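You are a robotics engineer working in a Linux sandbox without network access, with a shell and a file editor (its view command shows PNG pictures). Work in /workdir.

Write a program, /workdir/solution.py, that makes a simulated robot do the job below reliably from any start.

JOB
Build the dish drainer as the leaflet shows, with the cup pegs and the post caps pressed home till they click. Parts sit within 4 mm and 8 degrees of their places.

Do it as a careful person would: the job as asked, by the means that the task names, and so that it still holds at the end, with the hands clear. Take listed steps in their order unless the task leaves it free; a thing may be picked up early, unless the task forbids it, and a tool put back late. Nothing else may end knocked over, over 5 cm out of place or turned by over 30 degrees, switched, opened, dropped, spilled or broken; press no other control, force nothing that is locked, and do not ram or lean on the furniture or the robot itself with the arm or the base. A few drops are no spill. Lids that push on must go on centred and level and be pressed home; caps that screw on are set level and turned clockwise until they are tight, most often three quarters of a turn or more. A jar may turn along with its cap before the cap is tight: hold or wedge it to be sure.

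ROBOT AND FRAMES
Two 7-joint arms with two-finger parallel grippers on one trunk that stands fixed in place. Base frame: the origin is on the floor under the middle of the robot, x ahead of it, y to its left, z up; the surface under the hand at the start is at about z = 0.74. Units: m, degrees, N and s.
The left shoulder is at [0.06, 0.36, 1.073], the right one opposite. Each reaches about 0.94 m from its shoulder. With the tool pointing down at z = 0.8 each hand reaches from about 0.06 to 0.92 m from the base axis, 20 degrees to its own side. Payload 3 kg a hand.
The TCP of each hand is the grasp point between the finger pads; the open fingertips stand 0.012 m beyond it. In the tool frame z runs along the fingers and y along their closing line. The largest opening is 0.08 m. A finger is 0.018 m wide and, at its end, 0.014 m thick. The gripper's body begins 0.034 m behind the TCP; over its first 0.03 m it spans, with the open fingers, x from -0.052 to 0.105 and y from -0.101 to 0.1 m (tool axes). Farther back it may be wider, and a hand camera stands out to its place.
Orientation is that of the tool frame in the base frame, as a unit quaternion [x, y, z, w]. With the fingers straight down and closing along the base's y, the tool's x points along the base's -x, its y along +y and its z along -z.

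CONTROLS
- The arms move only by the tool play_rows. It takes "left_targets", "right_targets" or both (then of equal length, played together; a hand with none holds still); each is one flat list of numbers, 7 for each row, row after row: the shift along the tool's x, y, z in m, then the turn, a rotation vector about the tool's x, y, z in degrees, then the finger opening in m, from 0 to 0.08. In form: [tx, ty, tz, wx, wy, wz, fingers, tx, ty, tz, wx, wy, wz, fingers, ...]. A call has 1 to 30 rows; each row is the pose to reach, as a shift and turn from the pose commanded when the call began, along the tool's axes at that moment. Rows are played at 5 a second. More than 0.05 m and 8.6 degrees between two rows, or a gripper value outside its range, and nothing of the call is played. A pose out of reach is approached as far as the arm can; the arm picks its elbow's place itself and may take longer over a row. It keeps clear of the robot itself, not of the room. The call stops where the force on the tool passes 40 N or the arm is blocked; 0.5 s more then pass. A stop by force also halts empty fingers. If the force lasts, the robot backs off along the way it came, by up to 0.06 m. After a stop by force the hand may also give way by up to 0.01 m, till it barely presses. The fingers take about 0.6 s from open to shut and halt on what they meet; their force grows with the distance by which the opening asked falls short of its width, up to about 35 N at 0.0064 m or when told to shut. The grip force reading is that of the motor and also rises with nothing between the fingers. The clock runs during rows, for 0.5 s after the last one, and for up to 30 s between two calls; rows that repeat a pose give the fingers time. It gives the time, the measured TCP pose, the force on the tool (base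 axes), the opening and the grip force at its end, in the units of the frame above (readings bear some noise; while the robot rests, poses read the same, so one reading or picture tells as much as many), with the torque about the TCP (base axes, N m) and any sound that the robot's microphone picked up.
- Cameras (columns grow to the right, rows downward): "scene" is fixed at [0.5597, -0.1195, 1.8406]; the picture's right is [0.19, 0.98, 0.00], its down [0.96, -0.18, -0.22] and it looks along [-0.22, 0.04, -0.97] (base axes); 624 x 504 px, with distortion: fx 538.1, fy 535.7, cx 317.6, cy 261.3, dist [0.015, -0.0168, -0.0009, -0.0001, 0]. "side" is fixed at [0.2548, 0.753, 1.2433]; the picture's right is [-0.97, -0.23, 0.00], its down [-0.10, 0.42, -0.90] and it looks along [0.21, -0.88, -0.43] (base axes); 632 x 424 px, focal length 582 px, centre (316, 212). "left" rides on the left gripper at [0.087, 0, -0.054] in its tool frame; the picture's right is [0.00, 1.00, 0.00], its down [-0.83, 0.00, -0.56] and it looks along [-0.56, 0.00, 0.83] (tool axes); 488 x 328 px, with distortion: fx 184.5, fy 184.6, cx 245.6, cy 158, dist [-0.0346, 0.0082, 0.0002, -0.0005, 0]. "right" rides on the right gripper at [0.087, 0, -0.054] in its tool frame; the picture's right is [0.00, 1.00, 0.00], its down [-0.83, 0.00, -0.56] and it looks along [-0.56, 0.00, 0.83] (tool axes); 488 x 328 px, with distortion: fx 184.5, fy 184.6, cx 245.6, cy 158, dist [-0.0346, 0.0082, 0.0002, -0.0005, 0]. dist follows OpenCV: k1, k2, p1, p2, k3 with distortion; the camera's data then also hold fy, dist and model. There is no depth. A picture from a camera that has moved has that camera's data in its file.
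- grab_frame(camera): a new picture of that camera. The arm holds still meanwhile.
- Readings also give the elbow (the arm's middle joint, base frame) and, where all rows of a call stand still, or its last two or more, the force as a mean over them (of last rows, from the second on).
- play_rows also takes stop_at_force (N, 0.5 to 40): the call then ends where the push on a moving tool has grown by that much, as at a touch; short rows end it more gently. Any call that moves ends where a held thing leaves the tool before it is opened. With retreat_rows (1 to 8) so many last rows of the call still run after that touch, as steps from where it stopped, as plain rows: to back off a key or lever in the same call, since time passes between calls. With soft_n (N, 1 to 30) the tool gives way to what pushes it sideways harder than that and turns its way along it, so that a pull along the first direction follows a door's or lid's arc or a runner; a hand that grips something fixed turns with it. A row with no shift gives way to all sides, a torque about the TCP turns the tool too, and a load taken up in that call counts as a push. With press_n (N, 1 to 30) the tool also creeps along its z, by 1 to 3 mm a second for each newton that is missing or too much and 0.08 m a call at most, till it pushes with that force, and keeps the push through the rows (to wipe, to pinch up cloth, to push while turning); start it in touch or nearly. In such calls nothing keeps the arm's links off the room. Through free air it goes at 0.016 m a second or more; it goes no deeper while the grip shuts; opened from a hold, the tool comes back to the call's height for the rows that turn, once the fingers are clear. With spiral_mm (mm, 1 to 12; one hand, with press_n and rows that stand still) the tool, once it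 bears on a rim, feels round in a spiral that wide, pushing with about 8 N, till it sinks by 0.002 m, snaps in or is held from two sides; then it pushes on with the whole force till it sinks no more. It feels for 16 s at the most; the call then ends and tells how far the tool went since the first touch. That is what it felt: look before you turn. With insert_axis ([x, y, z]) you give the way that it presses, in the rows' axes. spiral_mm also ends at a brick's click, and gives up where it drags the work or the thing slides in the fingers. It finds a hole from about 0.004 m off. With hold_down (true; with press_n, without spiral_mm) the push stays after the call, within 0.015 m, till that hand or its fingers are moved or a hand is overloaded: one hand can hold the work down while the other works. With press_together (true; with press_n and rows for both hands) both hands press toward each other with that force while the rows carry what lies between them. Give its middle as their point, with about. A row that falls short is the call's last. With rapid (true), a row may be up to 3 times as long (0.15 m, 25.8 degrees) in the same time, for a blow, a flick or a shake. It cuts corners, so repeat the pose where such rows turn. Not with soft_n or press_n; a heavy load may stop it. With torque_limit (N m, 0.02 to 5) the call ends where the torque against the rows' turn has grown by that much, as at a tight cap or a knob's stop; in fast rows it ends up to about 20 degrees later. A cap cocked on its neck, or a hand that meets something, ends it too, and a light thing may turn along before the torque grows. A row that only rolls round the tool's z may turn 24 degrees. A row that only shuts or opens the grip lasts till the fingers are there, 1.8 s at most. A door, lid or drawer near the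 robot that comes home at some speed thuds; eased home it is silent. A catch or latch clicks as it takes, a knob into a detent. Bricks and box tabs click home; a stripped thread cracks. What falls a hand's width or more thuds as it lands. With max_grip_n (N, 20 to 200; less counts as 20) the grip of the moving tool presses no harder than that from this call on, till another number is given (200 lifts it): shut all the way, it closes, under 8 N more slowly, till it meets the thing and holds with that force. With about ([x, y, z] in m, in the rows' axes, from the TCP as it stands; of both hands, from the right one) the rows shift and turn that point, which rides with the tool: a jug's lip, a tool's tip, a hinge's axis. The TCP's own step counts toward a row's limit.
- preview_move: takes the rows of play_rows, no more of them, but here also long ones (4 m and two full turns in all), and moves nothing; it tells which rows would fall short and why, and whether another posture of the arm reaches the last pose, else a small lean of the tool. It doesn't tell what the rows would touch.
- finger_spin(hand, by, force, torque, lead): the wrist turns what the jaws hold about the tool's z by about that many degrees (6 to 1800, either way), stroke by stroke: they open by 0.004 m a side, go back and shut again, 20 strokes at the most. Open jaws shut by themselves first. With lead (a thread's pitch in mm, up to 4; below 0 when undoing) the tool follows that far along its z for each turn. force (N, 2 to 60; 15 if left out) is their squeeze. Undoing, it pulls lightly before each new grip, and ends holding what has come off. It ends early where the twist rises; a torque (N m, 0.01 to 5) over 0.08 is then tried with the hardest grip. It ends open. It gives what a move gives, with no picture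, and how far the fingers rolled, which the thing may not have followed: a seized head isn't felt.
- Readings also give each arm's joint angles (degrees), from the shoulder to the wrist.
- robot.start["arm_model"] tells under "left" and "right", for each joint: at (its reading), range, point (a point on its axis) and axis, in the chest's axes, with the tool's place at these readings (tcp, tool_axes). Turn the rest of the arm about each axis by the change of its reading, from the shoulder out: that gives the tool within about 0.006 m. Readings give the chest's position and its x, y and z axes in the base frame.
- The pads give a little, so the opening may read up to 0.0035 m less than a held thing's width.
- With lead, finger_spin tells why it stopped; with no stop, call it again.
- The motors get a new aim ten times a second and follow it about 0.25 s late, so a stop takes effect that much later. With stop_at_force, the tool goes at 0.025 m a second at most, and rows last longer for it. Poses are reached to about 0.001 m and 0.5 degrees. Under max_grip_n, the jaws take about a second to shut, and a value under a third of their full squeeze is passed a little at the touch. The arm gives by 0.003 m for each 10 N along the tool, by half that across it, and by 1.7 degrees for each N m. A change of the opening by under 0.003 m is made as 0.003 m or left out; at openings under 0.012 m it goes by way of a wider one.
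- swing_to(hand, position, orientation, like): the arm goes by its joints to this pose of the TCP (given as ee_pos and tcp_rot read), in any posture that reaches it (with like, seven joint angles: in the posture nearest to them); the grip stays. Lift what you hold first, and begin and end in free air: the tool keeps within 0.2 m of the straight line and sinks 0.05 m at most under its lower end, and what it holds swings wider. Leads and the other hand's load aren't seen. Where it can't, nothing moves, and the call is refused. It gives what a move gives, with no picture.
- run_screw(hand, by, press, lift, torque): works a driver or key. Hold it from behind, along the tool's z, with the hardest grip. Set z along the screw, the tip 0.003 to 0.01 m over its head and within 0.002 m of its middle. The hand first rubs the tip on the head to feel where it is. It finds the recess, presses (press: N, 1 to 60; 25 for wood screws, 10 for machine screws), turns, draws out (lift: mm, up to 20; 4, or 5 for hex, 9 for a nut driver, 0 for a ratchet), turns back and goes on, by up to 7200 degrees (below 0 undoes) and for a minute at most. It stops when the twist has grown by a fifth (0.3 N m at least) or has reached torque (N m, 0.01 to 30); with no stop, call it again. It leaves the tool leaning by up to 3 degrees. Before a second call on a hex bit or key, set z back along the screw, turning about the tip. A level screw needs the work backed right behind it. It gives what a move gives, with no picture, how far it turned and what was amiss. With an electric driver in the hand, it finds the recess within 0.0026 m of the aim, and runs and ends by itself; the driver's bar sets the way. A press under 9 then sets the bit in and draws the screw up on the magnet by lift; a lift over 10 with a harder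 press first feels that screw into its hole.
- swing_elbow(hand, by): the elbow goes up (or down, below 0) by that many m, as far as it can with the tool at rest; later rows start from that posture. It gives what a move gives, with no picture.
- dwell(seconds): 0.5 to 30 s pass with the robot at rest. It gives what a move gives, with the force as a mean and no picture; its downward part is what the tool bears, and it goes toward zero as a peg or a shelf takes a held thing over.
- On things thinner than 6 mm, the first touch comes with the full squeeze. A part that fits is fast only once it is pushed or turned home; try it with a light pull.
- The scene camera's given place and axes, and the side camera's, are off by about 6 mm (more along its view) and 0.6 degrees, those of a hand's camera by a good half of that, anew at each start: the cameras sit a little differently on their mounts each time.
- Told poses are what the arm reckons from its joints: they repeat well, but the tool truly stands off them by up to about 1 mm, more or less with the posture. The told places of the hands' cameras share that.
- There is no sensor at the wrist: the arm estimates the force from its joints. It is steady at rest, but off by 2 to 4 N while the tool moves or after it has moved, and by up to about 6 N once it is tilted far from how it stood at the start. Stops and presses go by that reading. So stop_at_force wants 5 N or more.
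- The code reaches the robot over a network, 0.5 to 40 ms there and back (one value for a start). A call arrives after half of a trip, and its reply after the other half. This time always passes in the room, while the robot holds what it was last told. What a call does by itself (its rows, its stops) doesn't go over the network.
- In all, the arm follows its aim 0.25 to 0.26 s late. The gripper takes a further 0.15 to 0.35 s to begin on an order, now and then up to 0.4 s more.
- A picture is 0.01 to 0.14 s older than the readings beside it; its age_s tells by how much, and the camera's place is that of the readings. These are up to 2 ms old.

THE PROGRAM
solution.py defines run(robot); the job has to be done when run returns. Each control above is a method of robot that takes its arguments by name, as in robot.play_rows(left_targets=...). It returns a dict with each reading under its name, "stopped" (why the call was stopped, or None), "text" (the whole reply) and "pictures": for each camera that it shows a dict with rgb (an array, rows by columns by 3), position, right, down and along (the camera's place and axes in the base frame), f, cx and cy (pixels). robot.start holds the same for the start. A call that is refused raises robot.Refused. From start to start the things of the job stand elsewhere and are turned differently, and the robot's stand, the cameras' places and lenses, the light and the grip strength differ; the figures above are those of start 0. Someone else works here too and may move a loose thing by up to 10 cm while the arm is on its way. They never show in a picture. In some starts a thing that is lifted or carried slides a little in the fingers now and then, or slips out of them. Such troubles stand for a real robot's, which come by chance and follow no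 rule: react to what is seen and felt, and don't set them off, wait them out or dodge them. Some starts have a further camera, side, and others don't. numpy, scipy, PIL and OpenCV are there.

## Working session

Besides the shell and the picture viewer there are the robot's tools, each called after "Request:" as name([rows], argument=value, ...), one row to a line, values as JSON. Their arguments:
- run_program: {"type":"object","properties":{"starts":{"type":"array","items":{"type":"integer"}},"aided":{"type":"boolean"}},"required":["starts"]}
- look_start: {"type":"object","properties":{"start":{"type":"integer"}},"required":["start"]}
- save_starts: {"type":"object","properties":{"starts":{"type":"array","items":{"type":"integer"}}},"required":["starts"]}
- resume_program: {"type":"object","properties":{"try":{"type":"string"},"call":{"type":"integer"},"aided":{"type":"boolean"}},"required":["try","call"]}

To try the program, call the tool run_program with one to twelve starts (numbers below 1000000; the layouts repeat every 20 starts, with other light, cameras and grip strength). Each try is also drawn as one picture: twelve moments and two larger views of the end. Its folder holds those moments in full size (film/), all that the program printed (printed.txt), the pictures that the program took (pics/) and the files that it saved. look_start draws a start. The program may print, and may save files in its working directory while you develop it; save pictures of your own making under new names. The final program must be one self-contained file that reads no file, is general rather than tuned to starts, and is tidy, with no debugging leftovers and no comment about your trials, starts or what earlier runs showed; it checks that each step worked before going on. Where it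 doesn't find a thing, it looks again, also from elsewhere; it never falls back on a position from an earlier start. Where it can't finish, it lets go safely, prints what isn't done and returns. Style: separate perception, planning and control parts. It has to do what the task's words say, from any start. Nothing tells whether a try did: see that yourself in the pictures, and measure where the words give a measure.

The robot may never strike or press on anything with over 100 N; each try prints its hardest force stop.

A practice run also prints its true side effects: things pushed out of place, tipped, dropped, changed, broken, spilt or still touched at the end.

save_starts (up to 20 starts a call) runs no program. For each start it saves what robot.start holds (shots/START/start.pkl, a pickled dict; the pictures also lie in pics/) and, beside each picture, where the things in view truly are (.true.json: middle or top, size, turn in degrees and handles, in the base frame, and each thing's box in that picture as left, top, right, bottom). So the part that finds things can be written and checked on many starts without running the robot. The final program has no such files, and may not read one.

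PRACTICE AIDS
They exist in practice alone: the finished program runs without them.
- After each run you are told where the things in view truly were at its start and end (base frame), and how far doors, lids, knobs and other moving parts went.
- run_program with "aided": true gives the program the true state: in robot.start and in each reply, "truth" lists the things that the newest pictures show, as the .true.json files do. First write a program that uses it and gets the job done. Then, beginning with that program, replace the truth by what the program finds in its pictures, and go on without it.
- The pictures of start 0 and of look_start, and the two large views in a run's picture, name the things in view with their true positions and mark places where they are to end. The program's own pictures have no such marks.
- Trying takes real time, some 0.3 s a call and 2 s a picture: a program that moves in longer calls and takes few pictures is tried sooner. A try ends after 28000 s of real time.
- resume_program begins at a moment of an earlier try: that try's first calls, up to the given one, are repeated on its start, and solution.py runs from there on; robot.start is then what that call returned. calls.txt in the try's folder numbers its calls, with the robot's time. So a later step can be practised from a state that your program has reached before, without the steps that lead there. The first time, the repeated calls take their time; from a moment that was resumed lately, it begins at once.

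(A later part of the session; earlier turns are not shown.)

```bash
cd /workdir && wc -l dev/p*.py && grep -n "^def \|^class \|^    def " dev/p4*.py dev/p5*.py dev/p6*.py | cut -c1-150
```

```text
    96 dev/p0_head.py
   352 dev/p1_models.py
   404 dev/p2_perception.py
   303 dev/p3_world.py
   611 dev/p4_plan.py
   158 dev/p5_control.py
   630 dev/p6_job.py
    47 dev/p7_debug.py
  2601 total
dev/p4_plan.py:24:def shoulder(side):
dev/p4_plan.py:28:def bearing(side, tool):
dev/p4_plan.py:33:def aimed(x, y, z, yaw=0.0, pitch=0.0, roll=0.0):
dev/p4_plan.py:38:def tool_angles(side, tool):
dev/p4_plan.py:47:def wrist(side, tool):
dev/p4_plan.py:54:def stretch(side, tool):
dev/p4_plan.py:58:def strain(side, tool):
dev/p4_plan.py:69:def within_reach(side, tool, reserve=0.03):
dev/p4_plan.py:79:def parking(side):
dev/p4_plan.py:83:def viewpoint(side, x, y, height, yaw=0, pitch=0):
dev/p4_plan.py:89:def leans(shape):
dev/p4_plan.py:94:def grip_on(shape, lean):
dev/p4_plan.py:101:def gripping(place, grip):
dev/p4_plan.py:108:def settled(held, grip):
dev/p4_plan.py:114:def gap(boxes, tool, tops):
dev/p4_plan.py:125:def underside(boxes, tool):
dev/p4_plan.py:130:def hand_room(side, tool, tops):
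dev/p4_plan.py:140:def crowding(side, tool, width, tops, clutter):
dev/p4_plan.py:161:def around(points, place, radius=0.26):
dev/p4_plan.py:165:def is_barred(side, tool, barred):
dev/p4_plan.py:169:def best_stand(side, shape, place, grip, tops, clutter, barred=()):
dev/p4_plan.py:183:def plan_move(world, parts, target, barred=(), sides=tuple(SIDES)):
dev/p4_plan.py:205:def cost_to_take(world, part, place, choices=None):
dev/p4_plan.py:215:def free_places(world, part, starts, radius, margin):
dev/p4_plan.py:228:def plan_setting_aside(world, part, suits, radius):
dev/p4_plan.py:243:def plan_clearing(world):
dev/p4_plan.py:255:def plan_making_room(world, part):
dev/p4_plan.py:257:    def handy(scene, item, place):
dev/p4_plan.py:260:    def aside(scene, radius):
dev/p4_plan.py:263:    def out_of_the_way(other, wish):
dev/p4_plan.py:282:def plan_relay(world, part, target):
dev/p4_plan.py:284:    def suits(place):
dev/p4_plan.py:292:def ways_to_grip(part):
dev/p4_plan.py:307:def offer(side, grip):
dev/p4_plan.py:315:def leaves_room(shape, handle, grip):
dev/p4_plan.py:321:def way_to_lay(shape, held):
dev/p4_plan.py:339:def plan_laying_down(world, side, load, width, barred):
dev/p4_plan.py:349:    def easy_to_retake(place):
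dev/p4_plan.py:363:def skewing(tool, skew):
dev/p4_plan.py:368:def grasp_cost(grasp, tops, clutter):
dev/p4_plan.py:386:def hindrance(grasp, tops):
dev/p4_plan.py:391:def tip_grasps(cap):
dev/p4_plan.py:400:def grasps(part, takers):
dev/p4_plan.py:418:def takers_for(world, part, target, barred):
dev/p4_plan.py:426:def plan_rescue(world, part, choices, barred, movable):
dev/p4_plan.py:454:def plan_stowing(world, blocker, grasp):
dev/p4_plan.py:456:    def suits(place):
dev/p4_plan.py:464:def plan_unblocking(world, part, choices, barred):
dev/p4_plan.py:475:def ways_to_stroke(part, way):
dev/p4_plan.py:496:def is_clear(stroke, tops):
dev/p4_plan.py:504:def slides(world, part, way, tops, barred):
dev/p4_plan.py:523:def plan_nudge(world, part, choices, barred, depth=2):
dev/p4_plan.py:538:def track(corners):
dev/p4_plan.py:544:def path(side, corners, step=0.045, turn=8.0):
dev/p4_plan.py:553:def clear_heights(world, tools, load=None):
dev/p4_plan.py:564:def over_all(world, tool, load=None):
dev/p4_plan.py:569:def plan_views(world, side, point, height, spread):
dev/p4_plan.py:579:def plan_route(world, side, start, end):
dev/p4_plan.py:589:    def cost(corners):
dev/p4_plan.py:596:def plan_way(world, side, start, end, load, direct):
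dev/p5_control.py:7:class Trouble(Exception):
dev/p5_control.py:11:class Stuck(Exception):
dev/p5_control.py:15:class Missed(Trouble):
dev/p5_control.py:18:    def __init__(self, shape, point):
dev/p5_control.py:23:class Arm:
dev/p5_control.py:26:    def __init__(self, robot, side):
dev/p5_control.py:33:    def read(self, reply):
dev/p5_control.py:49:    def check_load(self):
dev/p5_control.py:55:    def links(self):
dev/p5_control.py:61:    def look(self):
dev/p5_control.py:69:    def rows(self, poses):
dev/p5_control.py:73:    def order(self, control, goal, **arguments):
dev/p5_control.py:83:    def play(self, poses, **options):
dev/p5_control.py:87:    def swing_to_parking(self):
dev/p5_control.py:93:    def raise_elbow(self):
dev/p5_control.py:101:    def move(self, *goals, step=0.045, **options):
dev/p5_control.py:114:    def creep(self, goal):
dev/p5_control.py:118:    def close_in(self, goal, tolerance):
dev/p5_control.py:128:    def lift(self, height, step=0.045):
dev/p5_control.py:131:    def push(self, z, force):
dev/p5_control.py:141:    def feel_round(self):
dev/p5_control.py:146:    def grip(self, width, tolerance=0.003):
dev/p5_control.py:156:    def release(self, opening):
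dev/p6_job.py:14:class Job:
dev/p6_job.py:15:    def __init__(self, robot):
dev/p6_job.py:22:    def park(self, arm):
dev/p6_job.py:35:    def travel(self, arm, goal):
dev/p6_job.py:43:    def hover(self, arm, goal):
dev/p6_job.py:47:    def take_over(self, side):
dev/p6_job.py:55:    def view_from(self, arm, *place):
dev/p6_job.py:58:    def view_at(self, arm, tool):
dev/p6_job.py:65:    def scene_view(self):
dev/p6_job.py:74:    def locate_base(self, scene):
dev/p6_job.py:84:    def calibrate(self, arm, base):
dev/p6_job.py:103:    def side_views(self, arm, base, places):
dev/p6_job.py:107:    def survey(self):
dev/p6_job.py:130:    def complete_survey(self, views):
dev/p6_job.py:146:    def look_round(self, point, height, spread):
dev/p6_job.py:152:    def look_closely(self, part):
dev/p6_job.py:156:    def examine(self, part):
dev/p6_job.py:165:    def sweep(self, shape, point, height, step, area):
dev/p6_job.py:176:    def hunt(self, shape, point):
dev/p6_job.py:192:    def track_base(self, views, radius, carried=()):
dev/p6_job.py:203:    def refind_base(self, arm):
dev/p6_job.py:218:    def measure(self, arm, plan, giver):
dev/p6_job.py:254:    def bar(self, arm, tool):
dev/p6_job.py:258:    def lose(self, part):
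dev/p6_job.py:264:    def take(self, arm, plan, giver=None):
dev/p6_job.py:287:    def refit(self, part, views):
dev/p6_job.py:295:    def pick_up(self, arm, grasp):
dev/p6_job.py:324:    def check_hold(self, arm, view):
dev/p6_job.py:340:    def line_up(self, arm, plan, index):
dev/p6_job.py:359:    def seat(self, arm, plan, index, feel):
dev/p6_job.py:386:    def put(self, arm, plan, index):
dev/p6_job.py:398:    def inspect(self, arm, shape, index):
dev/p6_job.py:414:    def audit(self):
dev/p6_job.py:429:    def set_down(self, arm, goal, opening, into_holes):
dev/p6_job.py:445:    def lay_down(self, arm):
dev/p6_job.py:458:    def set_aside(self, plan, place):
dev/p6_job.py:469:    def check_base(self, arm):
dev/p6_job.py:474:    def install(self, plan, index):
dev/p6_job.py:482:    def hand_over(self, giver, index):
dev/p6_job.py:505:    def nudge(self, part, stroke):
dev/p6_job.py:522:    def retrieve(self, part, index):
dev/p6_job.py:559:    def step(self, shape):
dev/p6_job.py:581:    def withdraw(self):
dev/p6_job.py:595:    def record(self, trouble):
dev/p6_job.py:601:    def undone(self):
dev/p6_job.py:606:    def build(self):
dev/p6_job.py:621:def run(robot):
```

```bash
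cd /workdir && cat dev/p6_job.py
```

```text
# ---------------------------------------------------------------------------
# The job
# ---------------------------------------------------------------------------

MOST_STEPS = 90
MOST_HOPELESS = 2

# Where a hand's camera looks at the base from: ahead of its middle, toward the arm's side, up, and the yaw.
CALIBRATION_VIEWS = ((-0.045, -0.07, 0.23, 55), (-0.06, 0.03, 0.17, 0), (-0.07, -0.03, 0.23, 0), (0, 0.09, 0.23, -90))


class Job:
    def __init__(self, robot):
        self.robot, self.world = robot, None
        self.arms = {side: Arm(robot, side) for side in SIDES}
        self.barred, self.missed, self.stirred = [], [], False

    # -- getting about

    def park(self, arm):
        """Bring a hand out of the way; a level one first goes forward, round its own shoulder."""
        goal, sign = parking(arm.side), SIDES[arm.side]
        if apart(arm.tool, goal) < 0.02 and not arm.twisted:
            return
        if tilt(arm.aim @ DOWN) > 70:
            self.hover(arm, shifted(arm.aim, 0.08, 0.1 * sign))
            self.travel(arm, aimed(0.5, 0.4 * sign, 1.08, -60 * sign))
        if not self.travel(arm, goal) or arm.twisted:
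            arm.move(at_height(arm.aim, max(arm.aim[2, 3], goal[2, 3])))
            arm.swing_to_parking()
        arm.raise_elbow()

    def travel(self, arm, goal):
        """Go to the goal over all things; False if the arm was stopped, or fell short twice."""
        for direct in (False, True):
            if arm.move(*plan_way(self.world, arm.side, arm.aim, goal, arm.load, direct)) or arm.stopped:
                return not arm.stopped
            arm.raise_elbow()
        return False

    def hover(self, arm, goal):
        """Travel to the goal, or to as far over it as the things under it ask."""
        return self.travel(arm, over_all(self.world, goal, arm.load))

    def take_over(self, side):
        """The arm of this side, with the other one out of its way."""
        for arm in self.arms.values():
            if arm.side != side or arm.twisted:
                self.park(arm)
        self.arms[side].raise_elbow()
        return self.arms[side]

    def view_from(self, arm, *place):
        return self.view_at(arm, over_all(self.world, viewpoint(arm.side, *place)))

    def view_at(self, arm, tool):
        goal = within_reach(arm.side, tool)
        if not self.travel(arm, goal) and apart(arm.tool, goal) > 0.05:
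            self.park(arm)
            self.travel(arm, goal)
        return arm.look()

    def scene_view(self):
        for arm in self.arms.values():
            self.park(arm)
        reply = self.robot.grab_frame(camera="scene")
        keep(reply, "scene", None)  # DEBUG
        return View(reply["pictures"]["scene"], links=[link for arm in self.arms.values() for link in arm.links()])

    # -- finding things

    def locate_base(self, scene):
        """The base's rough pose, from the scene camera or else from the hands."""
        base = find_base(scene)
        for side, y in (("right", -0.15), ("left", 0.05), ("right", -0.4), ("left", 0.3)):
            if base is None:
                base = find_base(self.view_from(self.take_over(side), 0.48, y, 0.41, 0, 20))
        if base is None:
            raise Trouble("the drainer's base was not found")
        return at_height(upright(base), TABLE)

    def calibrate(self, arm, base):
        """Find the camera's seat from views of the base; gives these views and the base's pose."""
        sign = SIDES[arm.side]
        for shift in (0, 0.02, -0.02):
            x, y = base[0, 3], base[1, 3] + shift
            views = [self.view_from(arm, x - 0.05, y + 0.03 * sign, 0.40, 0, 25)]
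            found = find_base(views[0])
            if found is not None:
                base = at_height(upright(found), TABLE)
            x, y = base[0, 3], base[1, 3] + shift
            views += [self.view_from(arm, x + dx, y + dy * sign, height, yaw * sign)
                      for dx, dy, height, yaw in CALIBRATION_VIEWS]
            result = calibrate(views, base)
            if result:
                arm.mount = result[0]
                note('calibrated', arm.side, difference(np.eye(4), result[0]), result[1])  # DEBUG
                return views, result[1]
        raise Trouble(f"the {arm.side} hand's camera could not be calibrated")

    def side_views(self, arm, base, places):
        x, y = base[:2, 3]
        return [self.view_from(arm, x + dx, y + dy * SIDES[arm.side], 0.41, 0, pitch) for dx, dy, pitch in places]

    def survey(self):
        for arm in self.arms.values():
            arm.opening = 0.0
            arm.move(at_height(arm.aim, 1.08))
        scene = self.scene_view()
        base, views = self.locate_base(scene), []
        for side in SIDES:
            arm = self.take_over(side)
            close, seen = self.calibrate(arm, base)
            for view in views:
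                view.align(base, seen)
            base = seen
            views += close + self.side_views(arm, base, ((-0.04, 0.30, 25), (0.06, 0.47, 5)))
        seen = find_base(scene)
        if seen is not None and apart(seen, base) < 0.03:
            scene.align(upright(seen), base)
            views.append(scene)
        self.world = World(base)
        self.world.survey(views)
        self.complete_survey(views)
        dump('world', self.world)  # DEBUG
        if _CFG.get('only'): raise SystemExit  # DEBUG

    def complete_survey(self, views):
        """Look again for what is missed: closely at whatever resembles it, and from further places."""
        world = self.world
        for support, places in ((0.72, ()), (0.68, ((-0.12, 0.18, 25), (0.1, 0.28, 15))),
                                (0.62, ((-0.1, 0.5, 25), (0, 0.1, 10)))):
            if not world.missing():
                return
            for side in SIDES if places else ():
                views += self.side_views(self.take_over(side), world.base, places)
            for shape in world.missing():
                for guess in world.candidates(views, shape)[:5] if shape.mark else ():
                    if shape in world.missing() and not guess.overlaps(world.things()):
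                        note('CLOSER', shape.name, guess.pose, round(guess.support, 2))  # DEBUG
                        world.admit(world.standing(self.look_closely(guess), guess, 0.012), support)
            world.survey(views)

    def look_round(self, point, height, spread):
        """Views of a point from several sides, by the arm that is nearer to it."""
        arm = self.take_over(min(SIDES, key=lambda side: np.linalg.norm((point - shoulder(side))[:2])))
        arm.opening = 0.0
        return [self.view_at(arm, tool) for tool in plan_views(self.world, arm.side, point, height, spread)]

    def look_closely(self, part):
        height, spread = (0.26, 0.12) if part.shape is RAIL else (0.16, 0.06)
        return self.look_round(part.middle, part.middle[2] - TABLE + height, spread)

    def examine(self, part):
        """The part as close views show it, or None if they show none."""
        views = self.look_closely(part)
        if self.world.on_base(pose(*part.middle), 0.03):
            self.track_base(views, 0.015, part.solids)
        self.world.refresh(views, part.middle)
        strays = self.world.find_stray(views, part.shape, part.middle, 0.05, 0.006)
        return strays[0] if strays else None

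    def sweep(self, shape, point, height, step, area):
        """The parts that show round a point, and then in zones all over the table."""
        world = self.world
        zones = table_grid(step, TABLE, area).reshape(-1, 3)
        for zone in [point, *sorted(zones[world.on_table(zones)], key=lambda zone: np.linalg.norm(zone - point))]:
            note('HUNT', shape.name, zone)  # DEBUG
            dump('d%03d' % _N[0], world)  # DEBUG
            views = self.look_round(zone, height, 0.4 * step)
            world.refresh(views, zone)
            yield from filter(None, map(self.examine, world.find_stray(views, shape, zone, 0.8 * step, 0.02)[:3]))

    def hunt(self, shape, point):
        """Search for a part, and if need be again from nearer; a doubtful find counts if there is no other."""
        for height, step, area in ((0.33, 0.3, (0.42, 0.5, -0.52, 0.5)), (0.25, 0.22, (0.37, 0.6, -0.6, 0.52))):
            finds = []
            for part in self.sweep(shape, point, height, step, area):
                finds.append(part)
                if part.support > 0.65:
                    break
            if finds:
                part = max(finds, key=lambda find: find.support)
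                note('FOUND', shape.name, part.middle, round(tilt(part.pose)), debug_truth(part))  # DEBUG
                self.world.take_in(part)
                return
            if _CFG.get('most'): break  # DEBUG
        raise Stuck(f"no further {shape.name} was found that the hands can get at")

    def track_base(self, views, radius, carried=()):
        """Refine the base's pose on these views; False if they don't show it where it was."""
        world = self.world
        guess, solids = at_height(world.base, TABLE + 0.0005), world.solids() + list(carried)
        found = max((fit(views, BASE, guess, freed(BASE), solids, search) for search in {0, radius}),
                    key=lambda each: each.support)
        note(' base', found)  # DEBUG
        if found.support > 0.55 and found.count > 100:
            world.base = found.pose
        return found.support > 0.55

    def refind_base(self, arm):
        x, y = self.world.base[:2, 3]
        for dx, dy in ((-0.05, 0), (-0.1, 0.1), (-0.1, -0.1)):
            view = self.view_from(arm, x + dx, y + dy, 0.40, 0, 25)
            if self.track_base([view], 0.008):
                return
            base = find_base(view, 0.4)
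            if base is not None:
                self.world.base = upright(base)
                if self.track_base([view], 0.008):
                    return
        raise Trouble("the drainer's base is lost")

    # -- taking

    def measure(self, arm, plan, giver):
        """Look at the part from two heights, and end just over it; gives its pose as the hand faces it."""
        part, shape = plan.part, plan.part.shape
        racked = shape in IN_RACK
        model, solids = shape.sunk(0.015) if racked else part.model, self.world.solids(part)
        spread, variants = freed(shape) + (0, 0, 0, 2, 0.3, 0) * np.array(racked), leanings(shape)
        place = upright(part.pose) @ pose(yaw=plan.take.turn)
        if giver:
            pads = inverse(place) @ giver.tool
            spread = freed(shape) + (0, 0, 0.002, 3, 3, 0)
            variants = [pads @ pose(pitch=swing) @ inverse(pads) for swing in spaced(-12, 12, 2)]
        top = place[2, 3] + shape.height
        over = at_height(place @ plan.grip, max(top + 0.15, TABLE + 0.21))
        views = []
        if shape is RAIL or giver:
            aside = place[:3, 1] if shape is RAIL else over[:3, 1]
            self.travel(arm, within_reach(arm.side, shifted(over, *(0.11 * aside))))
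            views.append(arm.look())
        if not self.travel(arm, over):
            self.bar(arm, place @ plan.grip)
        views.insert(0, arm.look())
        first = fit(views, model, place, spread, solids, 0.025 if shape is RAIL else 0.012, variants)
        note(' high', first, difference(upright(first.pose), first.pose)[3:5])  # DEBUG
        if first.support < 0.5:
            self.lose(part)
        if not arm.creep(at_height(gripping(first.pose, plan.grip), top + 0.035)):
            self.bar(arm, place @ plan.grip)
        low = arm.look()
        second = fit([low], model, first.pose, None, solids, 0.003)
        both = fit([low] + views, model, first.pose, spread, solids)
        note(' low', second, both, difference(upright(both.pose), both.pose)[3:5])  # DEBUG
        if min(second.support, both.support) < 0.45:
            self.lose(part)
        part.pose = both.pose @ pose(yaw=-plan.take.turn)
        return both.pose

    def bar(self, arm, tool):
        self.barred.append((arm.side, tool))
        raise Trouble("the hand did not get to its place")

    def lose(self, part):
        if part not in self.world.loose:
            raise Trouble(f"a {part.shape.name} could not be handed over")
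        self.world.loose.remove(part)
        raise Missed(part.shape, part.middle)

    def take(self, arm, plan, giver=None):
        """Grip a standing part and draw it clear of its place, or of the giver's fingers."""
        part, shape = plan.part, plan.part.shape
        arm.opening = plan.take.opening
        place = self.measure(arm, plan, giver)
        goal = gripping(place, plan.grip)
        arm.move(at_height(goal, arm.aim[2, 3]))
        if not arm.close_in(goal, 0.004):
            self.bar(arm, goal)
        if not arm.grip(HANDLING[shape].width):
            self.lose(part)
        if giver:
            giver.release(giver.width + 0.016)
            giver.move(giver.aim @ pose(z=-0.06), step=0.01)
        else:
            self.world.loose.remove(part)
        view = arm.look()
        arm.load = Thing(shape, settled(inverse(view.tool) @ place, plan.grip))
        arm.origin = arm.aim if shape in IN_RACK and not giver else None
        debug_arm_drop(arm, plan.part, giver)  # DEBUG
        debug_hold(view, shape, arm.load.pose, 'grip')  # DEBUG
        arm.lift(0.03, step=0.015)

    def refit(self, part, views):
        found = fit_fallen(views, part.model, part.pose, self.world.screens(part))
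        note(' lying', found, (found.pose - part.pose)[:3, 3] * 1e3, debug_truth(Thing(part.shape, found.pose)))  # DEBUG
        if found.support < 0.4 and found.count > 40:
            self.lose(part)
        part.pose = found.pose
        part.rest_on_table()

    def pick_up(self, arm, grasp):
        """Grip a part that lies anyhow, and lift it clear; should that fail, another grasp is tried next."""
        part, views = grasp.part, []

        def ready(rise=0.0, aside=0.0):
            return shifted(part.pose @ grasp.grip @ pose(0, aside, -0.03), z=rise)

        arm.opening = grasp.opening
        self.barred.append((arm.side, part.pose @ grasp.grip))
        for aside in (0.04, -0.04):
            self.hover(arm, ready(0.1, aside))
            views.append(arm.look())
        self.refit(part, views)
        if not (self.hover(arm, ready(0.1)) and arm.creep(ready())):
            raise Trouble("the hand did not get to its place")
        self.refit(part, [arm.look()] + views)
        goal = part.pose @ grasp.grip
        arm.move(ready(), step=0.005)
        if not (arm.close_in(goal, 0.0025) and arm.grip(grasp.width, 0.007 if part.shape is CAP else 0.003)):
            arm.move(ready(), step=0.005)
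            self.lose(part)
        self.world.loose.remove(part)
        arm.load = Thing(part.shape, inverse(arm.tool) @ skewing(arm.tool, grasp.skew) @ part.pose)
        arm.look()  # DEBUG
        if not arm.move(shifted(arm.aim, z=0.05), step=0.005, stop_at_force=12):
            arm.move(goal, step=0.005, stop_at_force=7)
            arm.release(grasp.opening)
            raise Missed(part.shape, part.middle)

    def check_hold(self, arm, view):
        """The held part's pose in the tool frame, as it is now."""
        shape, held = arm.load.shape, arm.load.pose
        handling = HANDLING[shape]
        debug_hold(view, shape, held, 'hold')  # DEBUG
        if shape is POST and arm.width < handling.width - 0.005:
            found = fit_held(view, shape, held, 0.015, 0.044)
        elif handling.swing or handling.slide:
            found = fit_held(view, shape, held, -0.003, handling.slide)
        else:
            return held
        note('   hold', round(arm.width, 4), difference(held @ pose(z=handling.height), found.pose @ pose(z=handling.height)) * [1e3, 1e3, 1e3, 1, 1, 1], round(found.support, 2))  # DEBUG
        return found.pose if found.support > 0.45 else held

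    # -- putting

    def line_up(self, arm, plan, index):
        """Bring the held part to just over its place; gives the tool's pose that would seat it."""
        shape, world = plan.part.shape, self.world
        entry, held, views = HANDLING[shape].entry, arm.load.pose, []

        def goal(rise):
            return shifted(world.slot(shape, index) @ pose(yaw=plan.put.turn) @ inverse(held), z=rise)

        if not self.hover(arm, goal(entry + 0.04)):
            self.bar(arm, goal(0))
        for radius in (0.008, 0):
            views.insert(0, arm.look())
            held = self.check_hold(arm, views[0])
            if shape is not RAIL and not self.track_base(views, radius, Thing(shape, arm.tool @ held).solids):
                self.refind_base(arm)
                return None
            arm.creep(goal(entry + 0.02) if radius else at_height(goal(0), arm.aim[2, 3]))
        return goal(0)

    def seat(self, arm, plan, index, feel):
        """Try once to bring the held part home."""
        shape = plan.part.shape
        handling, clicks = HANDLING[shape], arm.clicks
        seated = self.line_up(arm, plan, index)
        if seated is None:
            return False
        home = seated[2, 3]
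        arm.push(home - 0.012, 10 if handling.margin else 20)
        if feel and arm.tool[2, 3] > home + handling.entry / 2:
            arm.feel_round()
            arm.push(home - 0.012, 10 if handling.margin else 20)
        note(' seated', round((arm.tool[2, 3] - home) * 1e3, 1), arm.clicks - clicks, (arm.tool[:2, 3] - seated[:2, 3]) * 1e3)  # DEBUG
        if handling.margin is None:
            if arm.clicks == clicks and arm.tool[2, 3] < home + handling.entry / 2:
                if apart(arm.tool, seated) < 0.003:
                    arm.push(home - 0.02, 33)
                if arm.clicks == clicks and arm.tool[2, 3] < home + 0.001:
                    arm.origin = None
                    raise Trouble(f"a {shape.name} has turned in the fingers")
            return arm.clicks > clicks
        view = arm.look()
        error = difference(self.world.slot(shape, index) @ pose(yaw=plan.put.turn),
                           view.tool @ self.check_hold(arm, view))
        note(' error', error * [1e3, 1e3, 1e3, 1, 1, 1])  # DEBUG
        return error[2] < handling.margin and np.linalg.norm(error[:2]) < 0.005

    def put(self, arm, plan, index):
        shape = plan.part.shape
        for attempt in range(4):
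            if self.seat(arm, plan, index, attempt > 0):
                arm.release(plan.put.opening)
                arm.lift(shape.height - HANDLING[shape].height + 0.04)
                self.inspect(arm, shape, index)
                self.barred.clear()
                return
            arm.lift(0.04, step=0.01)
        raise Trouble(f"a {shape.name} does not go home")

    def inspect(self, arm, shape, index):
        """Measure how the fitted part sits, against the base in the same pictures."""
        world = self.world
        views = [arm.look()]
        arm.lift(0.09)
        views.append(arm.look())
        if shape is not RAIL:
            self.track_base(views, 0)
        slot = world.slot(shape, index)
        found = world.seated(views, Thing(shape, slot))
        error = difference(slot @ pose(z=shape.height / 2), found.pose @ pose(z=shape.height / 2))  # DEBUG
        note(' check', found, error * [1e3, 1e3, 1e3, 1, 1, 1])  # DEBUG
        if HANDLING[shape].margin and not (found.support > 0.45 and sits_at(shape, found.pose, slot)):
            raise Missed(shape, slot[:3, 3])
        world.fitted(shape, index, found.pose)

    def audit(self):
        """After a mishap at the drainer, see that the parts which merely stand in it are still in their places."""
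        views = self.look_round(self.world.base[:3, 3], 0.3, 0.1)
        self.stirred = False
        if not self.track_base(views[:3], 0.015):
            return
        scene = self.world.loosened()
        for part in scene.loose:
            if part.seat in self.world.built:
                found = scene.seated(best_views(views, pose(*part.middle), 3), part)
                note(' audit', part.shape.name, part.seat[1], found)  # DEBUG
                if found.support < 0.45 and found.count > 100:
                    del self.world.built[part.seat]
                    self.missed.append((part.shape, part.middle))

    def set_down(self, arm, goal, opening, into_holes):
        """Lower the load till it rests, let go and rise clear of it."""
        height, rest = arm.load.shape.height, goal[2, 3]
        there = self.hover(arm, shifted(goal, z=0.05)) and arm.creep(shifted(goal, z=0.03))
        if there:
            arm.push(rest - 0.002, 6)
            if into_holes and arm.tool[2, 3] > rest + 0.006:
                arm.feel_round()
                arm.push(rest - 0.002, 6)
        if not there or arm.tool[2, 3] > rest + (0.006 if into_holes else 0.03):
            arm.origin = None
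            self.bar(arm, goal)
        arm.release(opening)
        arm.look()  # DEBUG
        arm.lift(height + 0.03, step=0.015)

    def lay_down(self, arm):
        """Let go of the load in its rack or else at a free place, where it is to be looked for again."""
        load, goal = arm.load, arm.origin
        if goal is None:
            goal = plan_laying_down(self.world, arm.side, load, arm.width, self.barred)
        if goal is None:
            raise Trouble(f"there is no room to lay a {load.shape.name} down")
        note('LAY', load.shape.name, goal, tool_angles(arm.side, goal), round(tilt(goal @ load.pose)))  # DEBUG
        self.set_down(arm, goal, arm.width + 0.016, goal is arm.origin)
        self.missed.append((load.shape, carry(goal, load.middle)))

    # -- the steps

    def set_aside(self, plan, place):
        note('ASIDE', plan.part.shape.name, 0, plan.side, plan.part.pose, place, plan.take, plan.put)  # DEBUG
        arm, part = self.take_over(plan.side), plan.part
        if part.seat in self.world.built:
            del self.world.built[part.seat]
            self.world.loose.append(part)
        self.take(arm, plan)
        goal = place @ pose(yaw=plan.put.turn) @ inverse(arm.load.pose)
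        self.set_down(arm, goal, plan.put.opening, part.shape in IN_RACK)
        self.world.loose.append(Thing(part.shape, place))

    def check_base(self, arm):
        x, y = self.world.base[:2, 3]
        if not self.track_base([self.view_from(arm, x - 0.05, y + dy, 0.27) for dy in (-0.06, 0.06)], 0.008):
            self.refind_base(arm)

    def install(self, plan, index):
        note('INSTALL', plan.part.shape.name, index, plan.side, round(plan.cost, 1), plan.part.pose, 'lean', round(tool_angles('left', plan.grip)[1]), plan.take, plan.put)  # DEBUG
        arm = self.take_over(plan.side)
        if plan.part.shape is RAIL:
            self.check_base(arm)
        self.take(arm, plan)
        self.put(arm, plan, index)

    def hand_over(self, giver, index):
        """Hold the load upright for the other hand, which takes it from above and fits it."""
        world, shape, taker = self.world, giver.load.shape, self.arms[OTHER[giver.side]]
        goal = offer(giver.side, inverse(giver.load.pose))
        self.hover(giver, aimed(0.38, 0.08 * SIDES[giver.side], goal[2, 3], tool_angles(giver.side, goal)[0]))
        giver.raise_elbow()
        if not self.hover(giver, goal):
            raise Trouble(f"a {shape.name} could not be handed over")
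        note('OFFER', giver.side, np.round(giver.joints))  # DEBUG
        world.hands = [Thing(hand_shape(giver.width, 0.008), giver.tool)]
        part = Thing(shape, giver.tool @ giver.load.pose)
        plan = plan_move(world, [part], world.slot(shape, index), self.barred, [taker.side])
        if plan is None:
            raise Trouble(f"a {shape.name} could not be handed over")
        note('INSTALL', shape.name, index, plan.side, round(plan.cost, 1), plan.part.pose, 'lean', round(tool_angles('left', plan.grip)[1]), plan.take, plan.put)  # DEBUG
        if shape is RAIL:
            self.check_base(taker)
        self.take(taker, plan, giver)
        world.hands = []
        taker.lift(0.05)
        self.park(giver)
        self.put(taker, plan, index)

    def nudge(self, part, stroke):
        """Shift a part with the shut fingertips; it is then looked for again."""
        note('NUDGE', part.shape.name, stroke.side, stroke.start, tool_angles(stroke.side, stroke.start), stroke.shift * 100, stroke.on_top)  # DEBUG
        arm, start = self.take_over(stroke.side), stroke.start
        arm.opening = 0.0
        self.barred.append((arm.side, start))
        if self.hover(arm, shifted(start, z=0.08)) and arm.creep(shifted(start, z=0.02)):
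            arm.push(start[2, 3] - 0.005 * stroke.on_top, 6)
            arm.look()  # DEBUG
            if arm.tool[2, 3] < start[2, 3] + 0.004:
                down = shifted(arm.aim, z=-0.0025 * stroke.on_top)
                arm.move(down, shifted(down, *stroke.shift), step=0.005, stop_at_force=20 if stroke.on_top else 10)
            arm.look()  # DEBUG
            arm.lift(0.04, step=0.01)
        self.world.loose.remove(part)
        raise Missed(part.shape, part.middle + stroke.shift / 2)

    def retrieve(self, part, index):
        """Get at a part that lies badly, and fit it if its place is given; or clear the way for that.

        Built parts are taken out of the way only if nothing else helps.
        """
        world = self.world
        target = None if index is None else world.slot(part.shape, index)
        choices = grasps(part, takers_for(world, part, target, self.barred))
        grasp, move = plan_unblocking(world, part, choices, self.barred)
        lies_flat = part.fallen or part.shape in (RAIL, CAP)
        if grasp is None and lies_flat and (stroke := plan_nudge(world, part, choices, self.barred)):
            self.nudge(part, stroke)
        if grasp is None:
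            grasp, move = plan_unblocking(world.loosened(), part, choices, self.barred)
        if grasp is None and self.barred:
            self.barred.clear()
            return
        if grasp is None:
            part.hopeless = True
            note('HOPELESS', part.shape.name, part.middle)  # DEBUG
            if _CFG.get('most'): raise Stuck('hopeless')  # DEBUG
            if sum(other.hopeless for other in world.loose) > MOST_HOPELESS:
                raise Stuck(f"a {part.shape.name} lies where the hands cannot get at it")
            raise Missed(part.shape, part.middle)
        note('RESCUE', part.shape.name, index, grasp.side, round(grasp.cost, 1), grasp.handed, 'skew', grasp.skew, [b.shape.name for b in grasp.blockers], grasp.grip[:3, 3] * 1e3, tool_angles(grasp.side, part.pose @ grasp.grip), grasp.opening)  # DEBUG
        part.trapped = True
        if move:
            self.set_aside(*move)
            return
        arm = self.take_over(grasp.side)
        self.stirred |= world.on_base(pose(*part.middle), 0.03)
        self.pick_up(arm, grasp)
        if grasp.handed:
            self.hand_over(arm, index)
        else:
            self.lay_down(arm)

    def step(self, shape):
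        """Do the next thing toward fitting a part of this shape."""
        world = self.world
        index = world.open_slots(shape)[0]
        margin = 0.03 if shape is CAP else 0.0
        parts = [part for part in world.parts(shape) if world.on_base(part.pose, margin)] or world.parts(shape)
        target = world.slot(shape, index)
        if self.missed:
            self.hunt(*self.missed.pop())
        elif strays := world.strays(shape):
            self.retrieve(strays[0], index if strays[0].shape is shape else None)
        elif not parts:
            self.hunt(shape, world.base[:3, 3])
        elif move := plan_clearing(world):
            self.set_aside(*move)
        elif plan := plan_move(world, parts, target, self.barred):
            self.install(plan, index)
        elif move := plan_relay(world, parts[0], target):
            self.set_aside(*move)
        else:
            self.retrieve(parts[0], index)

    def withdraw(self):
        """Bring both hands clear, and empty; a hand without a load goes first."""
        for arm in sorted(self.arms.values(), key=lambda arm: (arm.load is not None, tilt(arm.aim @ DOWN))):
            for _ in range(4):
                try:
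                    if arm.load:
                        self.lay_down(arm)
                    self.park(arm)
                    break
                except Trouble as trouble:
                    self.record(trouble)
            if self.world:
                self.world.hands = []

    def record(self, trouble):
        note('TROUBLE', trouble)  # DEBUG
        if isinstance(trouble, Missed):
            self.missed.append((trouble.shape, trouble.point))
            self.stirred |= self.world.on_base(pose(*trouble.point), 0.03)

    def undone(self):
        """How many parts of each shape are still to be fitted, in the leaflet's order."""
        counts = {shape: len(self.world.open_slots(shape) if self.world else ON_BASE[shape]) for shape in ORDER}
        return {shape: count for shape, count in counts.items() if count}

    def build(self):
        self.survey()
        for _ in range(MOST_STEPS):
            try:
                if self.stirred and not self.missed:
                    self.audit()
                if not self.undone():
                    return
                self.step(next(iter(self.undone())))
            except Trouble as trouble:
                self.record(trouble)
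                self.withdraw()
        raise Stuck("too many steps went wrong")


def run(robot):
    job = Job(robot)
    try:
        job.build()
    except SystemExit: return  # DEBUG
    except (Trouble, Stuck) as reason:
        print(f"Gave up: {reason}.")
        for shape, count in job.undone().items():
            print(f"Not fitted: {count} x {shape.name}.")
    job.withdraw()
```

```bash
cd /workdir && cat dev/p5_control.py; sed -n 1,22p dev/p4_plan.py; sed -n 288,452p dev/p4_plan.py; cat dev/mont.py
```

```text
# ---------------------------------------------------------------------------
# Control
# ---------------------------------------------------------------------------

class Trouble(Exception):
    """A step did not work."""


class Stuck(Exception):
    """The job cannot be finished."""


class Missed(Trouble):
    """A part has left the fingers, or is not where it was thought to be."""

    def __init__(self, shape, point):
        super().__init__(f"a {shape.name} has gone astray")
        self.shape, self.point = shape, point


class Arm:
    """One arm. Its poses are those that its camera's data give, which are the most exact."""

    def __init__(self, robot, side):
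        self.robot, self.side = robot, side
        self.mount, self.bias, self.clicks = np.eye(4), np.zeros(3), 0
        self.load = self.origin = None
        self.read(robot.start)
        self.aim, self.opening = self.tool, min(self.width, 0.08)

    def read(self, reply):
        self.tool = np.eye(4)
        self.tool[:3, :3] = Rotation.from_quat(reply[f"{self.side}_tcp_rot"]).as_matrix()
        self.tool[:3, 3] = reply[f"{self.side}_ee_pos"] + self.bias
        self.width = reply[f"{self.side}_gripper_width"]
        self.elbow = np.array(reply[f"{self.side}_elbow"])
        _, _, upper_roll, _, lower_roll, _, _ = reply[f"{self.side}_joint angles"]
        self.twisted = abs(upper_roll) > 70 or abs(lower_roll) > 110
        self.joints, self.text = reply[f"{self.side}_joint angles"], reply.get("text", "")  # DEBUG
        self.force = np.array(reply[f"{self.side}_contact_force"])  # DEBUG
        self.stopped = reply.get("stopped")
        _LAST.update(time=reply.get("time"))  # DEBUG
        heard = [line for line in reply.get("text", "").splitlines() if line.startswith("heard")]
        self.clicks += any("snap" in line or "click" in line for line in heard)
        if heard or self.stopped: note('   !', self.side, heard, (self.stopped or '').split(';')[0].replace('the force on the tool changed by as much as was asked', 'F'), self.tool, self.force)  # DEBUG

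    def check_load(self):
        if self.load and (self.width < 0.003 or "left the tool" in (self.stopped or "")):
            shape, self.load, self.origin = self.load.shape, None, None
            note('SLIP', shape.name, self.tool)  # DEBUG
            raise Missed(shape, self.tool[:3, 3])

    def links(self):
        """Solids that enclose the arm as it stands."""
        joints = [shoulder(self.side), self.elbow, wrist(self.side, self.tool), self.tool[:3, 3]]
        cube = lattice(*[(-0.07, 0.07)] * 3)
        return [np.r_[start + cube, end + cube] for start, end in zip(joints, joints[1:])]

    def look(self):
        reply = self.robot.grab_frame(camera=self.side)
        view = View(reply["pictures"][self.side], self.mount, self.width)
        self.bias = self.bias + view.tool[:3, 3] - self.tool[:3, 3]
        self.aim = self.tool = view.tool
        keep(reply, self.side, self)  # DEBUG
        return view

    def rows(self, poses):
        rows = [np.r_[difference(self.aim, goal), self.opening] for goal in poses]
        return {f"{self.side}_targets": np.concatenate(rows).tolist()}

    def order(self, control, goal, **arguments):
        """Call one of the robot's controls, which is to end at the goal; False if the call was stopped."""
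        try:
            self.read(control(**arguments))
        except self.robot.Refused as refusal:
            raise Trouble(f"a move was refused: {refusal}") from refusal
        self.aim = self.tool if self.stopped else goal
        self.check_load()
        return not self.stopped

    def play(self, poses, **options):
        debug_drop(self, poses, options)  # DEBUG
        return self.order(self.robot.play_rows, poses[-1], **self.rows(poses), **options)

    def swing_to_parking(self):
        goal = parking(self.side)
        note('SWING', self.side, self.tool, np.round(self.joints))  # DEBUG
        self.order(self.robot.swing_to, goal, hand=self.side, position=goal[:3, 3].tolist(),
                   orientation=Rotation.from_matrix(goal[:3, :3]).as_quat().tolist(), like=PARKED_JOINTS)

    def raise_elbow(self):
        """Bring the elbow back up, if it has drifted round to one side."""
        reach = unit((wrist(self.side, self.tool) - shoulder(self.side)) * (1, 1, 0))
        note('   elbow', self.side, round(np.cross(reach, self.elbow - shoulder(self.side))[2], 3), np.round(self.joints))  # DEBUG
        if abs(np.cross(reach, self.elbow - shoulder(self.side))[2]) > 0.1:
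            self.order(self.robot.swing_elbow, self.aim, hand=self.side, by=0.2)
            note('   raised', self.side, round(np.cross(reach, self.elbow - shoulder(self.side))[2], 3), np.round(self.joints), difference(self.aim, self.tool) * 1e3)  # DEBUG

    def move(self, *goals, step=0.045, **options):
        """Go through the goals in free air; False if the arm was stopped or fell short."""
        poses = path(self.side, [self.aim, *goals], step) + [goals[-1]]
        for first in range(0, len(poses), 30):
            if not self.play(poses[first:first + 30], **options):
                return False
            error = difference(self.aim, self.tool)
            if np.linalg.norm(error[:3]) > 0.006 or np.linalg.norm(error[3:]) > 2:
                note('   short', self.side, self.aim, error * [1e3, 1e3, 1e3, 1, 1, 1], np.round(self.joints), [l[-90:] for l in self.text.splitlines() if 'row' in l and 'short' in l or 'would' in l or 'reach' in l][:1])  # DEBUG
                self.aim = self.tool
                return False
        return True

    def creep(self, goal):
        """Go slowly to the goal, among things; False if the hand touched one."""
        return self.move(goal, step=0.008, stop_at_force=8)

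    def close_in(self, goal, tolerance):
        """Bring the open fingers round a part; False, and back out, if they touch more than this short of it."""
        start = self.aim
        if self.move(goal, step=0.0045, stop_at_force=7):
            return True
        note(' touch', (self.tool - goal)[:3, 3] * 1e3)  # DEBUG
        there = np.linalg.norm((self.tool - goal)[:3, 3]) < tolerance
        self.move(shifted(self.tool, *0.0007 * unit((start - goal)[:3, 3])) if there else start, step=0.005)
        return there

    def lift(self, height, step=0.045):
        self.move(shifted(self.aim, z=height), step=step)

    def push(self, z, force):
        """Go slowly down to this height, or until the tool bears with this force."""
        poses = path(self.side, [self.aim, at_height(self.aim, z)], 0.0025)
        for first in range(0, len(poses), 25):
            if not self.play(poses[first:first + 25], stop_at_force=force):
                break
        note('   push', round(z, 4), self.tool, self.force)  # DEBUG
        if not self.stopped:
            self.play([at_height(self.aim, self.tool[2, 3])] * 2)

    def feel_round(self):
        """Search in a spiral, pressing straight down, for the hole that the held part has missed."""
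        self.play([self.aim] * 10, press_n=10, insert_axis=(-self.aim[2, :3]).tolist(), spiral_mm=4)
        self.aim = self.tool

    def grip(self, width, tolerance=0.003):
        """Shut the fingers; False, with the fingers open again, if what they meet is not this wide."""
        opening, self.opening = self.opening, 0.0
        self.play([self.aim] * 3)
        note(' grip', self.width, self.force)  # DEBUG
        holds = abs(self.width + 0.001 - width) < tolerance
        if not holds:
            self.release(opening)
        return holds

    def release(self, opening):
        self.opening, self.load, self.origin = min(opening, 0.08), None, None
        self.play([self.aim] * 3)


# ---------------------------------------------------------------------------
# Planning
# ---------------------------------------------------------------------------

SIDES = {"left": 1, "right": -1}
OTHER = {"left": "right", "right": "left"}
LEANS = (0, 10, -10, 20, -20, 30, -30)
SKEWS = (0, 15, -15, 30, -30, 45, -45)
SHORTS = (0, 0.003, 0.006, 0.008, 0.0095)
EASY, HARD = 3.0, 5.0
PARKED_JOINTS = [-45, 0, 0, 135, 0, 45, -45]
LANE = ((0, 0.24), (-0.15, 0.22), (-0.15, 0.1), (-0.15, -0.03), (-0.15, -0.22), (0, -0.25))

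# A way for the hand to stand on a part: its turn about the part's axis, and the fingers' opening.
Stand = namedtuple("Stand", "cost turn opening")
Plan = namedtuple("Plan", "cost side part grip take put")
Grasp = namedtuple("Grasp", "cost side part grip skew width handed opening blockers", defaults=(0, ()))
Stroke = namedtuple("Stroke", "cost side start shift on_top")
NO_STAND = Stand(np.inf, 0, 0)


    return plan_setting_aside(world, part, suits, 0.3)


def ways_to_grip(part):
    """The handles of a part that lies anyhow, each with a pose of the tool on it from above."""
    steps = range(0, 360, 15)
    turns = Rotation.from_euler("XY", lattice(steps, steps), degrees=True).as_matrix()
    for handle in HANDLES[part.shape]:
        frame = part.pose @ handle.frame
        if not handle.flat:
            frame = frame @ pose(roll=-np.degrees(np.arctan2(frame[2, 1], frame[2, 2])))
        axes = frame[:3, :3] @ (turns[np.abs(turns[:, 1, 1]) > 0.99] if handle.flat else turns)
        for attitude in axes[(axes[:, 2, 2] < -0.65) & (np.abs(axes[:, 2, 1]) < 0.55)]:
            tool = frame.copy()
            tool[:3, :3] = attitude
            yield handle, tool


def offer(side, grip):
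    """The giving hand's pose that shows a part upright, in mid air, to the other hand."""
    x, y, _ = grip[:3, 2]
    tool = pose(yaw=-80 * SIDES[side] - np.degrees(np.arctan2(y, x))) @ grip
    tool[:3, 3] = 0.36, -0.05 * SIDES[side], 0.95
    return tool


def leaves_room(shape, handle, grip):
    """Whether the other hand can take the part from above out of this grip."""
    camera_away = carry(inverse(grip), [0, 0, HANDLING[shape].height])[0] < 0
    return handle.spare and camera_away and abs(grip[2, 2]) < 0.3


def way_to_lay(shape, held):
    """The cost and the tool's pose for letting go of a part low over the table, upright if it can stand."""
    ways, fingers = [], finger_boxes(0.03)
    rolls = (45, -45) if shape is RAIL else ()
    for pitch, roll in [(pitch, 0) for pitch in range(-20, 61, 10)] + [(0, roll) for roll in rolls]:
        tool = aimed(0, 0, 0, 0, pitch, roll)
        part = Thing(shape, tool @ held)
        foot = part.points[:, 2].min()
        lowest = min(foot, underside(fingers, tool) - 0.001, underside(HAND, tool) - 0.006)
        slant = abs(wrap(tilt(part.pose), 180 if shape is RAIL else 360))
        if shape in (CAP, RAIL) or (shape is POT and slant < 10):
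            cost = max(slant - 25, slant / 10) / 10
        else:
            cost = (part.middle[2] - lowest) * 40
        ways.append((cost + (foot - lowest) * 40 + abs(pitch) / 100, at_height(tool, TABLE - lowest)))
    return min(ways, key=lambda way: way[0])


def plan_laying_down(world, side, load, width, barred):
    """The tool's pose from which to let go of a load, at a free place that both hands reach."""
    part = way_to_lay(load.shape, load.pose)[1] @ load.pose
    x, y, _ = part[:3, 1 if load.shape is RAIL else 2]
    facing = wrap(heading(world.base), 180) - np.degrees(np.arctan2(y, x))
    turns = (90, -90) if load.shape is RAIL else (0, 45, -45, 90, -90, 180)
    starts, tops = [pose(0.33, 0, 0, facing + turn) @ part for turn in turns], world.tops()
    lying = grasps(Thing(load.shape, part), SIDES) if tilt(part) > 60 else []
    retakes = [grasp for grasp in lying if grasp.handed and not grasp.skew][:6]

    def easy_to_retake(place):
        near, laid = around(tops, place), Thing(load.shape, shifted(place, z=0.002))
        return any(strain(grasp.side, place @ grasp.grip) < EASY
                   and grasp_cost(grasp._replace(part=laid), near, world.clutter)[0] < EASY for grasp in retakes)

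    for margin, choosy in ((0.05, retakes), (0.03, retakes), (0.03, False), (0.012, False)):
        for place in itertools.islice(free_places(world, load, starts, 0.28, margin), 300):
            tool = place @ inverse(load.pose)
            cost = strain(side, tool) + crowding(side, tool, width, around(tops, tool), world.clutter)[0]
            if cost < HARD and not is_barred(side, tool, barred) and (not choosy or easy_to_retake(place)):
                return tool
    return None


def skewing(tool, skew):
    """A turn about the plumb line through the TCP."""
    return pose(*tool[:3, 3], skew) @ pose(*-tool[:3, 3])


def grasp_cost(grasp, tops, clutter):
    """The cost of a grasp among these points, and the opening for it.

    Pads that stand askew to the part turn it as they close, and it needs room for that.
    """
    part, skew, slant = grasp.part, grasp.skew, np.radians(abs(grasp.skew))
    tool = part.pose @ grasp.grip
    cost, opening = crowding(grasp.side, tool, grasp.width / np.cos(slant) + 0.021 * np.tan(slant), tops, clutter)
    fingers = finger_boxes(opening)
    if cost == np.inf or opening > 0.08 or underside(fingers, tool) < TABLE + 0.0008:
        return np.inf, 0
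    ready, boxes = tool @ pose(z=-0.03), np.r_[HAND, fingers]
    rooms = [gap(boxes, ready, np.r_[tops, part.tops]), gap(boxes, DOWN, carry(DOWN @ inverse(tool), part.points))]
    for turn in (skew / 2, skew) if skew else ():
        rooms.append(gap(part.shape.box, shifted(skewing(tool, turn) @ part.pose, z=0.007), tops) + 0.003)
    return (cost, opening) if min(rooms) > 0.001 else (np.inf, 0)


def hindrance(grasp, tops):
    """What these points add to the cost of a grasp."""
    return grasp_cost(grasp, tops, tops[:0])[0] - grasp_cost(grasp, tops[:0], tops[:0])[0]


def tip_grasps(cap):
    """Grasps on a cap, however it lies, by the pads' foremost corners: the hand keeps as far back as it can."""
    choices = []
    for side, yaw, lean in itertools.product(SIDES, range(0, 360, 5), (-25, -20, 45)):
        tool = aimed(*cap.middle + (0, 0, 0.002), yaw, lean) @ pose(x=-0.005 * np.sign(lean))
        choices.append(Grasp(25, side, cap, inverse(cap.pose) @ tool, 0, HANDLING[CAP].width, False))
    return choices


def grasps(part, takers):
    """All grasps on a part that lies anyhow, whatever lies round it, the easiest first."""
    shape, choices = part.shape, []
    for handle, square in ways_to_grip(part):
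        if underside(HAND, square @ pose(z=-SHORTS[-1])) < TABLE + 0.003:
            continue
        grip = inverse(part.pose) @ square
        cost = tilt(square @ DOWN) / 30 + abs(square[2, 1]) * 4 + np.linalg.norm(square[:3, 3] - part.middle) * 10
        laying = 5 + way_to_lay(shape, inverse(grip))[0]
        for side in SIDES:
            handed = (OTHER[side] in takers and leaves_room(shape, handle, grip)
                      and strain(side, offer(side, grip)) < np.inf)
            choices += [Grasp(cost + laying * (not handed) + abs(skew) / 5, side, part,
                              inverse(part.pose) @ skewing(square, skew) @ square, skew, handle.width, handed)
                        for skew in (SKEWS[:3] if shape is RAIL else SKEWS)]
    return sorted(choices + (tip_grasps(part) if shape is CAP else []), key=lambda choice: choice.cost)


def takers_for(world, part, target, barred):
    """The arms that could bring a part down on the target."""
    tops = world.tops(part)
    return [side for side in SIDES if target is not None and any(
        best_stand(side, part.shape, target, grip_on(part.shape, lean), tops, tops[:0], barred).cost < np.inf
        for lean in leans(part.shape))]


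def plan_rescue(world, part, choices, barred, movable):
    """The best of these grasps on a part that lies anyhow.

    The grasp names those of the movable things that have to be taken out of its way first.
    """
    tops, clutter = around(world.tops(part, *movable), part.pose), around(world.clutter, part.pose)
    others = {other: near for other in movable if len(near := around(other.tops, part.pose))}
    best, least = None, np.inf
    for full in choices:
        if full.cost >= least:
            break
        if hand_room(full.side, part.pose @ full.grip @ pose(z=-SHORTS[-1]), tops) < 0.003:
            continue
        for short in SHORTS:
            grasp = full._replace(part=part, grip=full.grip @ pose(z=-short))
            cost = full.cost + short * 150 + strain(grasp.side, part.pose @ grasp.grip)
            if cost >= least or is_barred(grasp.side, part.pose @ grasp.grip, barred):
                break
            if cost + grasp_cost(grasp, tops, clutter)[0] < least:
                blockers = [other for other, near in others.items() if hindrance(grasp, near) > HARD]
                staying = np.concatenate([tops] + [near for other, near in others.items() if other not in blockers])
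                more, opening = grasp_cost(grasp, staying, clutter)
                cost += more + 10 * len(blockers)
                if cost < least:
                    best, least = grasp._replace(cost=cost, opening=opening, blockers=blockers), cost
    return best

import sys,pickle,cv2,numpy as np
def load(f):
    if f.endswith('.pkl'): return pickle.load(open(f,'rb'))['rgb'][:,:,::-1].copy()
    return cv2.imread(f)
def mont(ims,cols,sc,out,labels=None):
    ims=[cv2.resize(i,None,fx=sc,fy=sc,interpolation=cv2.INTER_CUBIC) for i in ims]
    h=max(i.shape[0] for i in ims); w=max(i.shape[1] for i in ims)
    rows=(len(ims)+cols-1)//cols
    M=np.zeros((rows*h,cols*w,3),np.uint8)
    for k,i in enumerate(ims):
        if i.ndim==2: i=cv2.cvtColor(i,cv2.COLOR_GRAY2BGR)
        if labels: cv2.putText(i,str(labels[k]),(3,14),0,0.5,(0,255,255),1)
        M[k//cols*h:k//cols*h+i.shape[0],k%cols*w:k%cols*w+i.shape[1]]=i
    cv2.imwrite(out,M)
if __name__=='__main__':
    mont([load(f) for f in sys.argv[3:]],int(sys.argv[1]),float(sys.argv[2]),'/workdir/pics/a.png',[f.split('/')[-1] for f in sys.argv[3:]])
```

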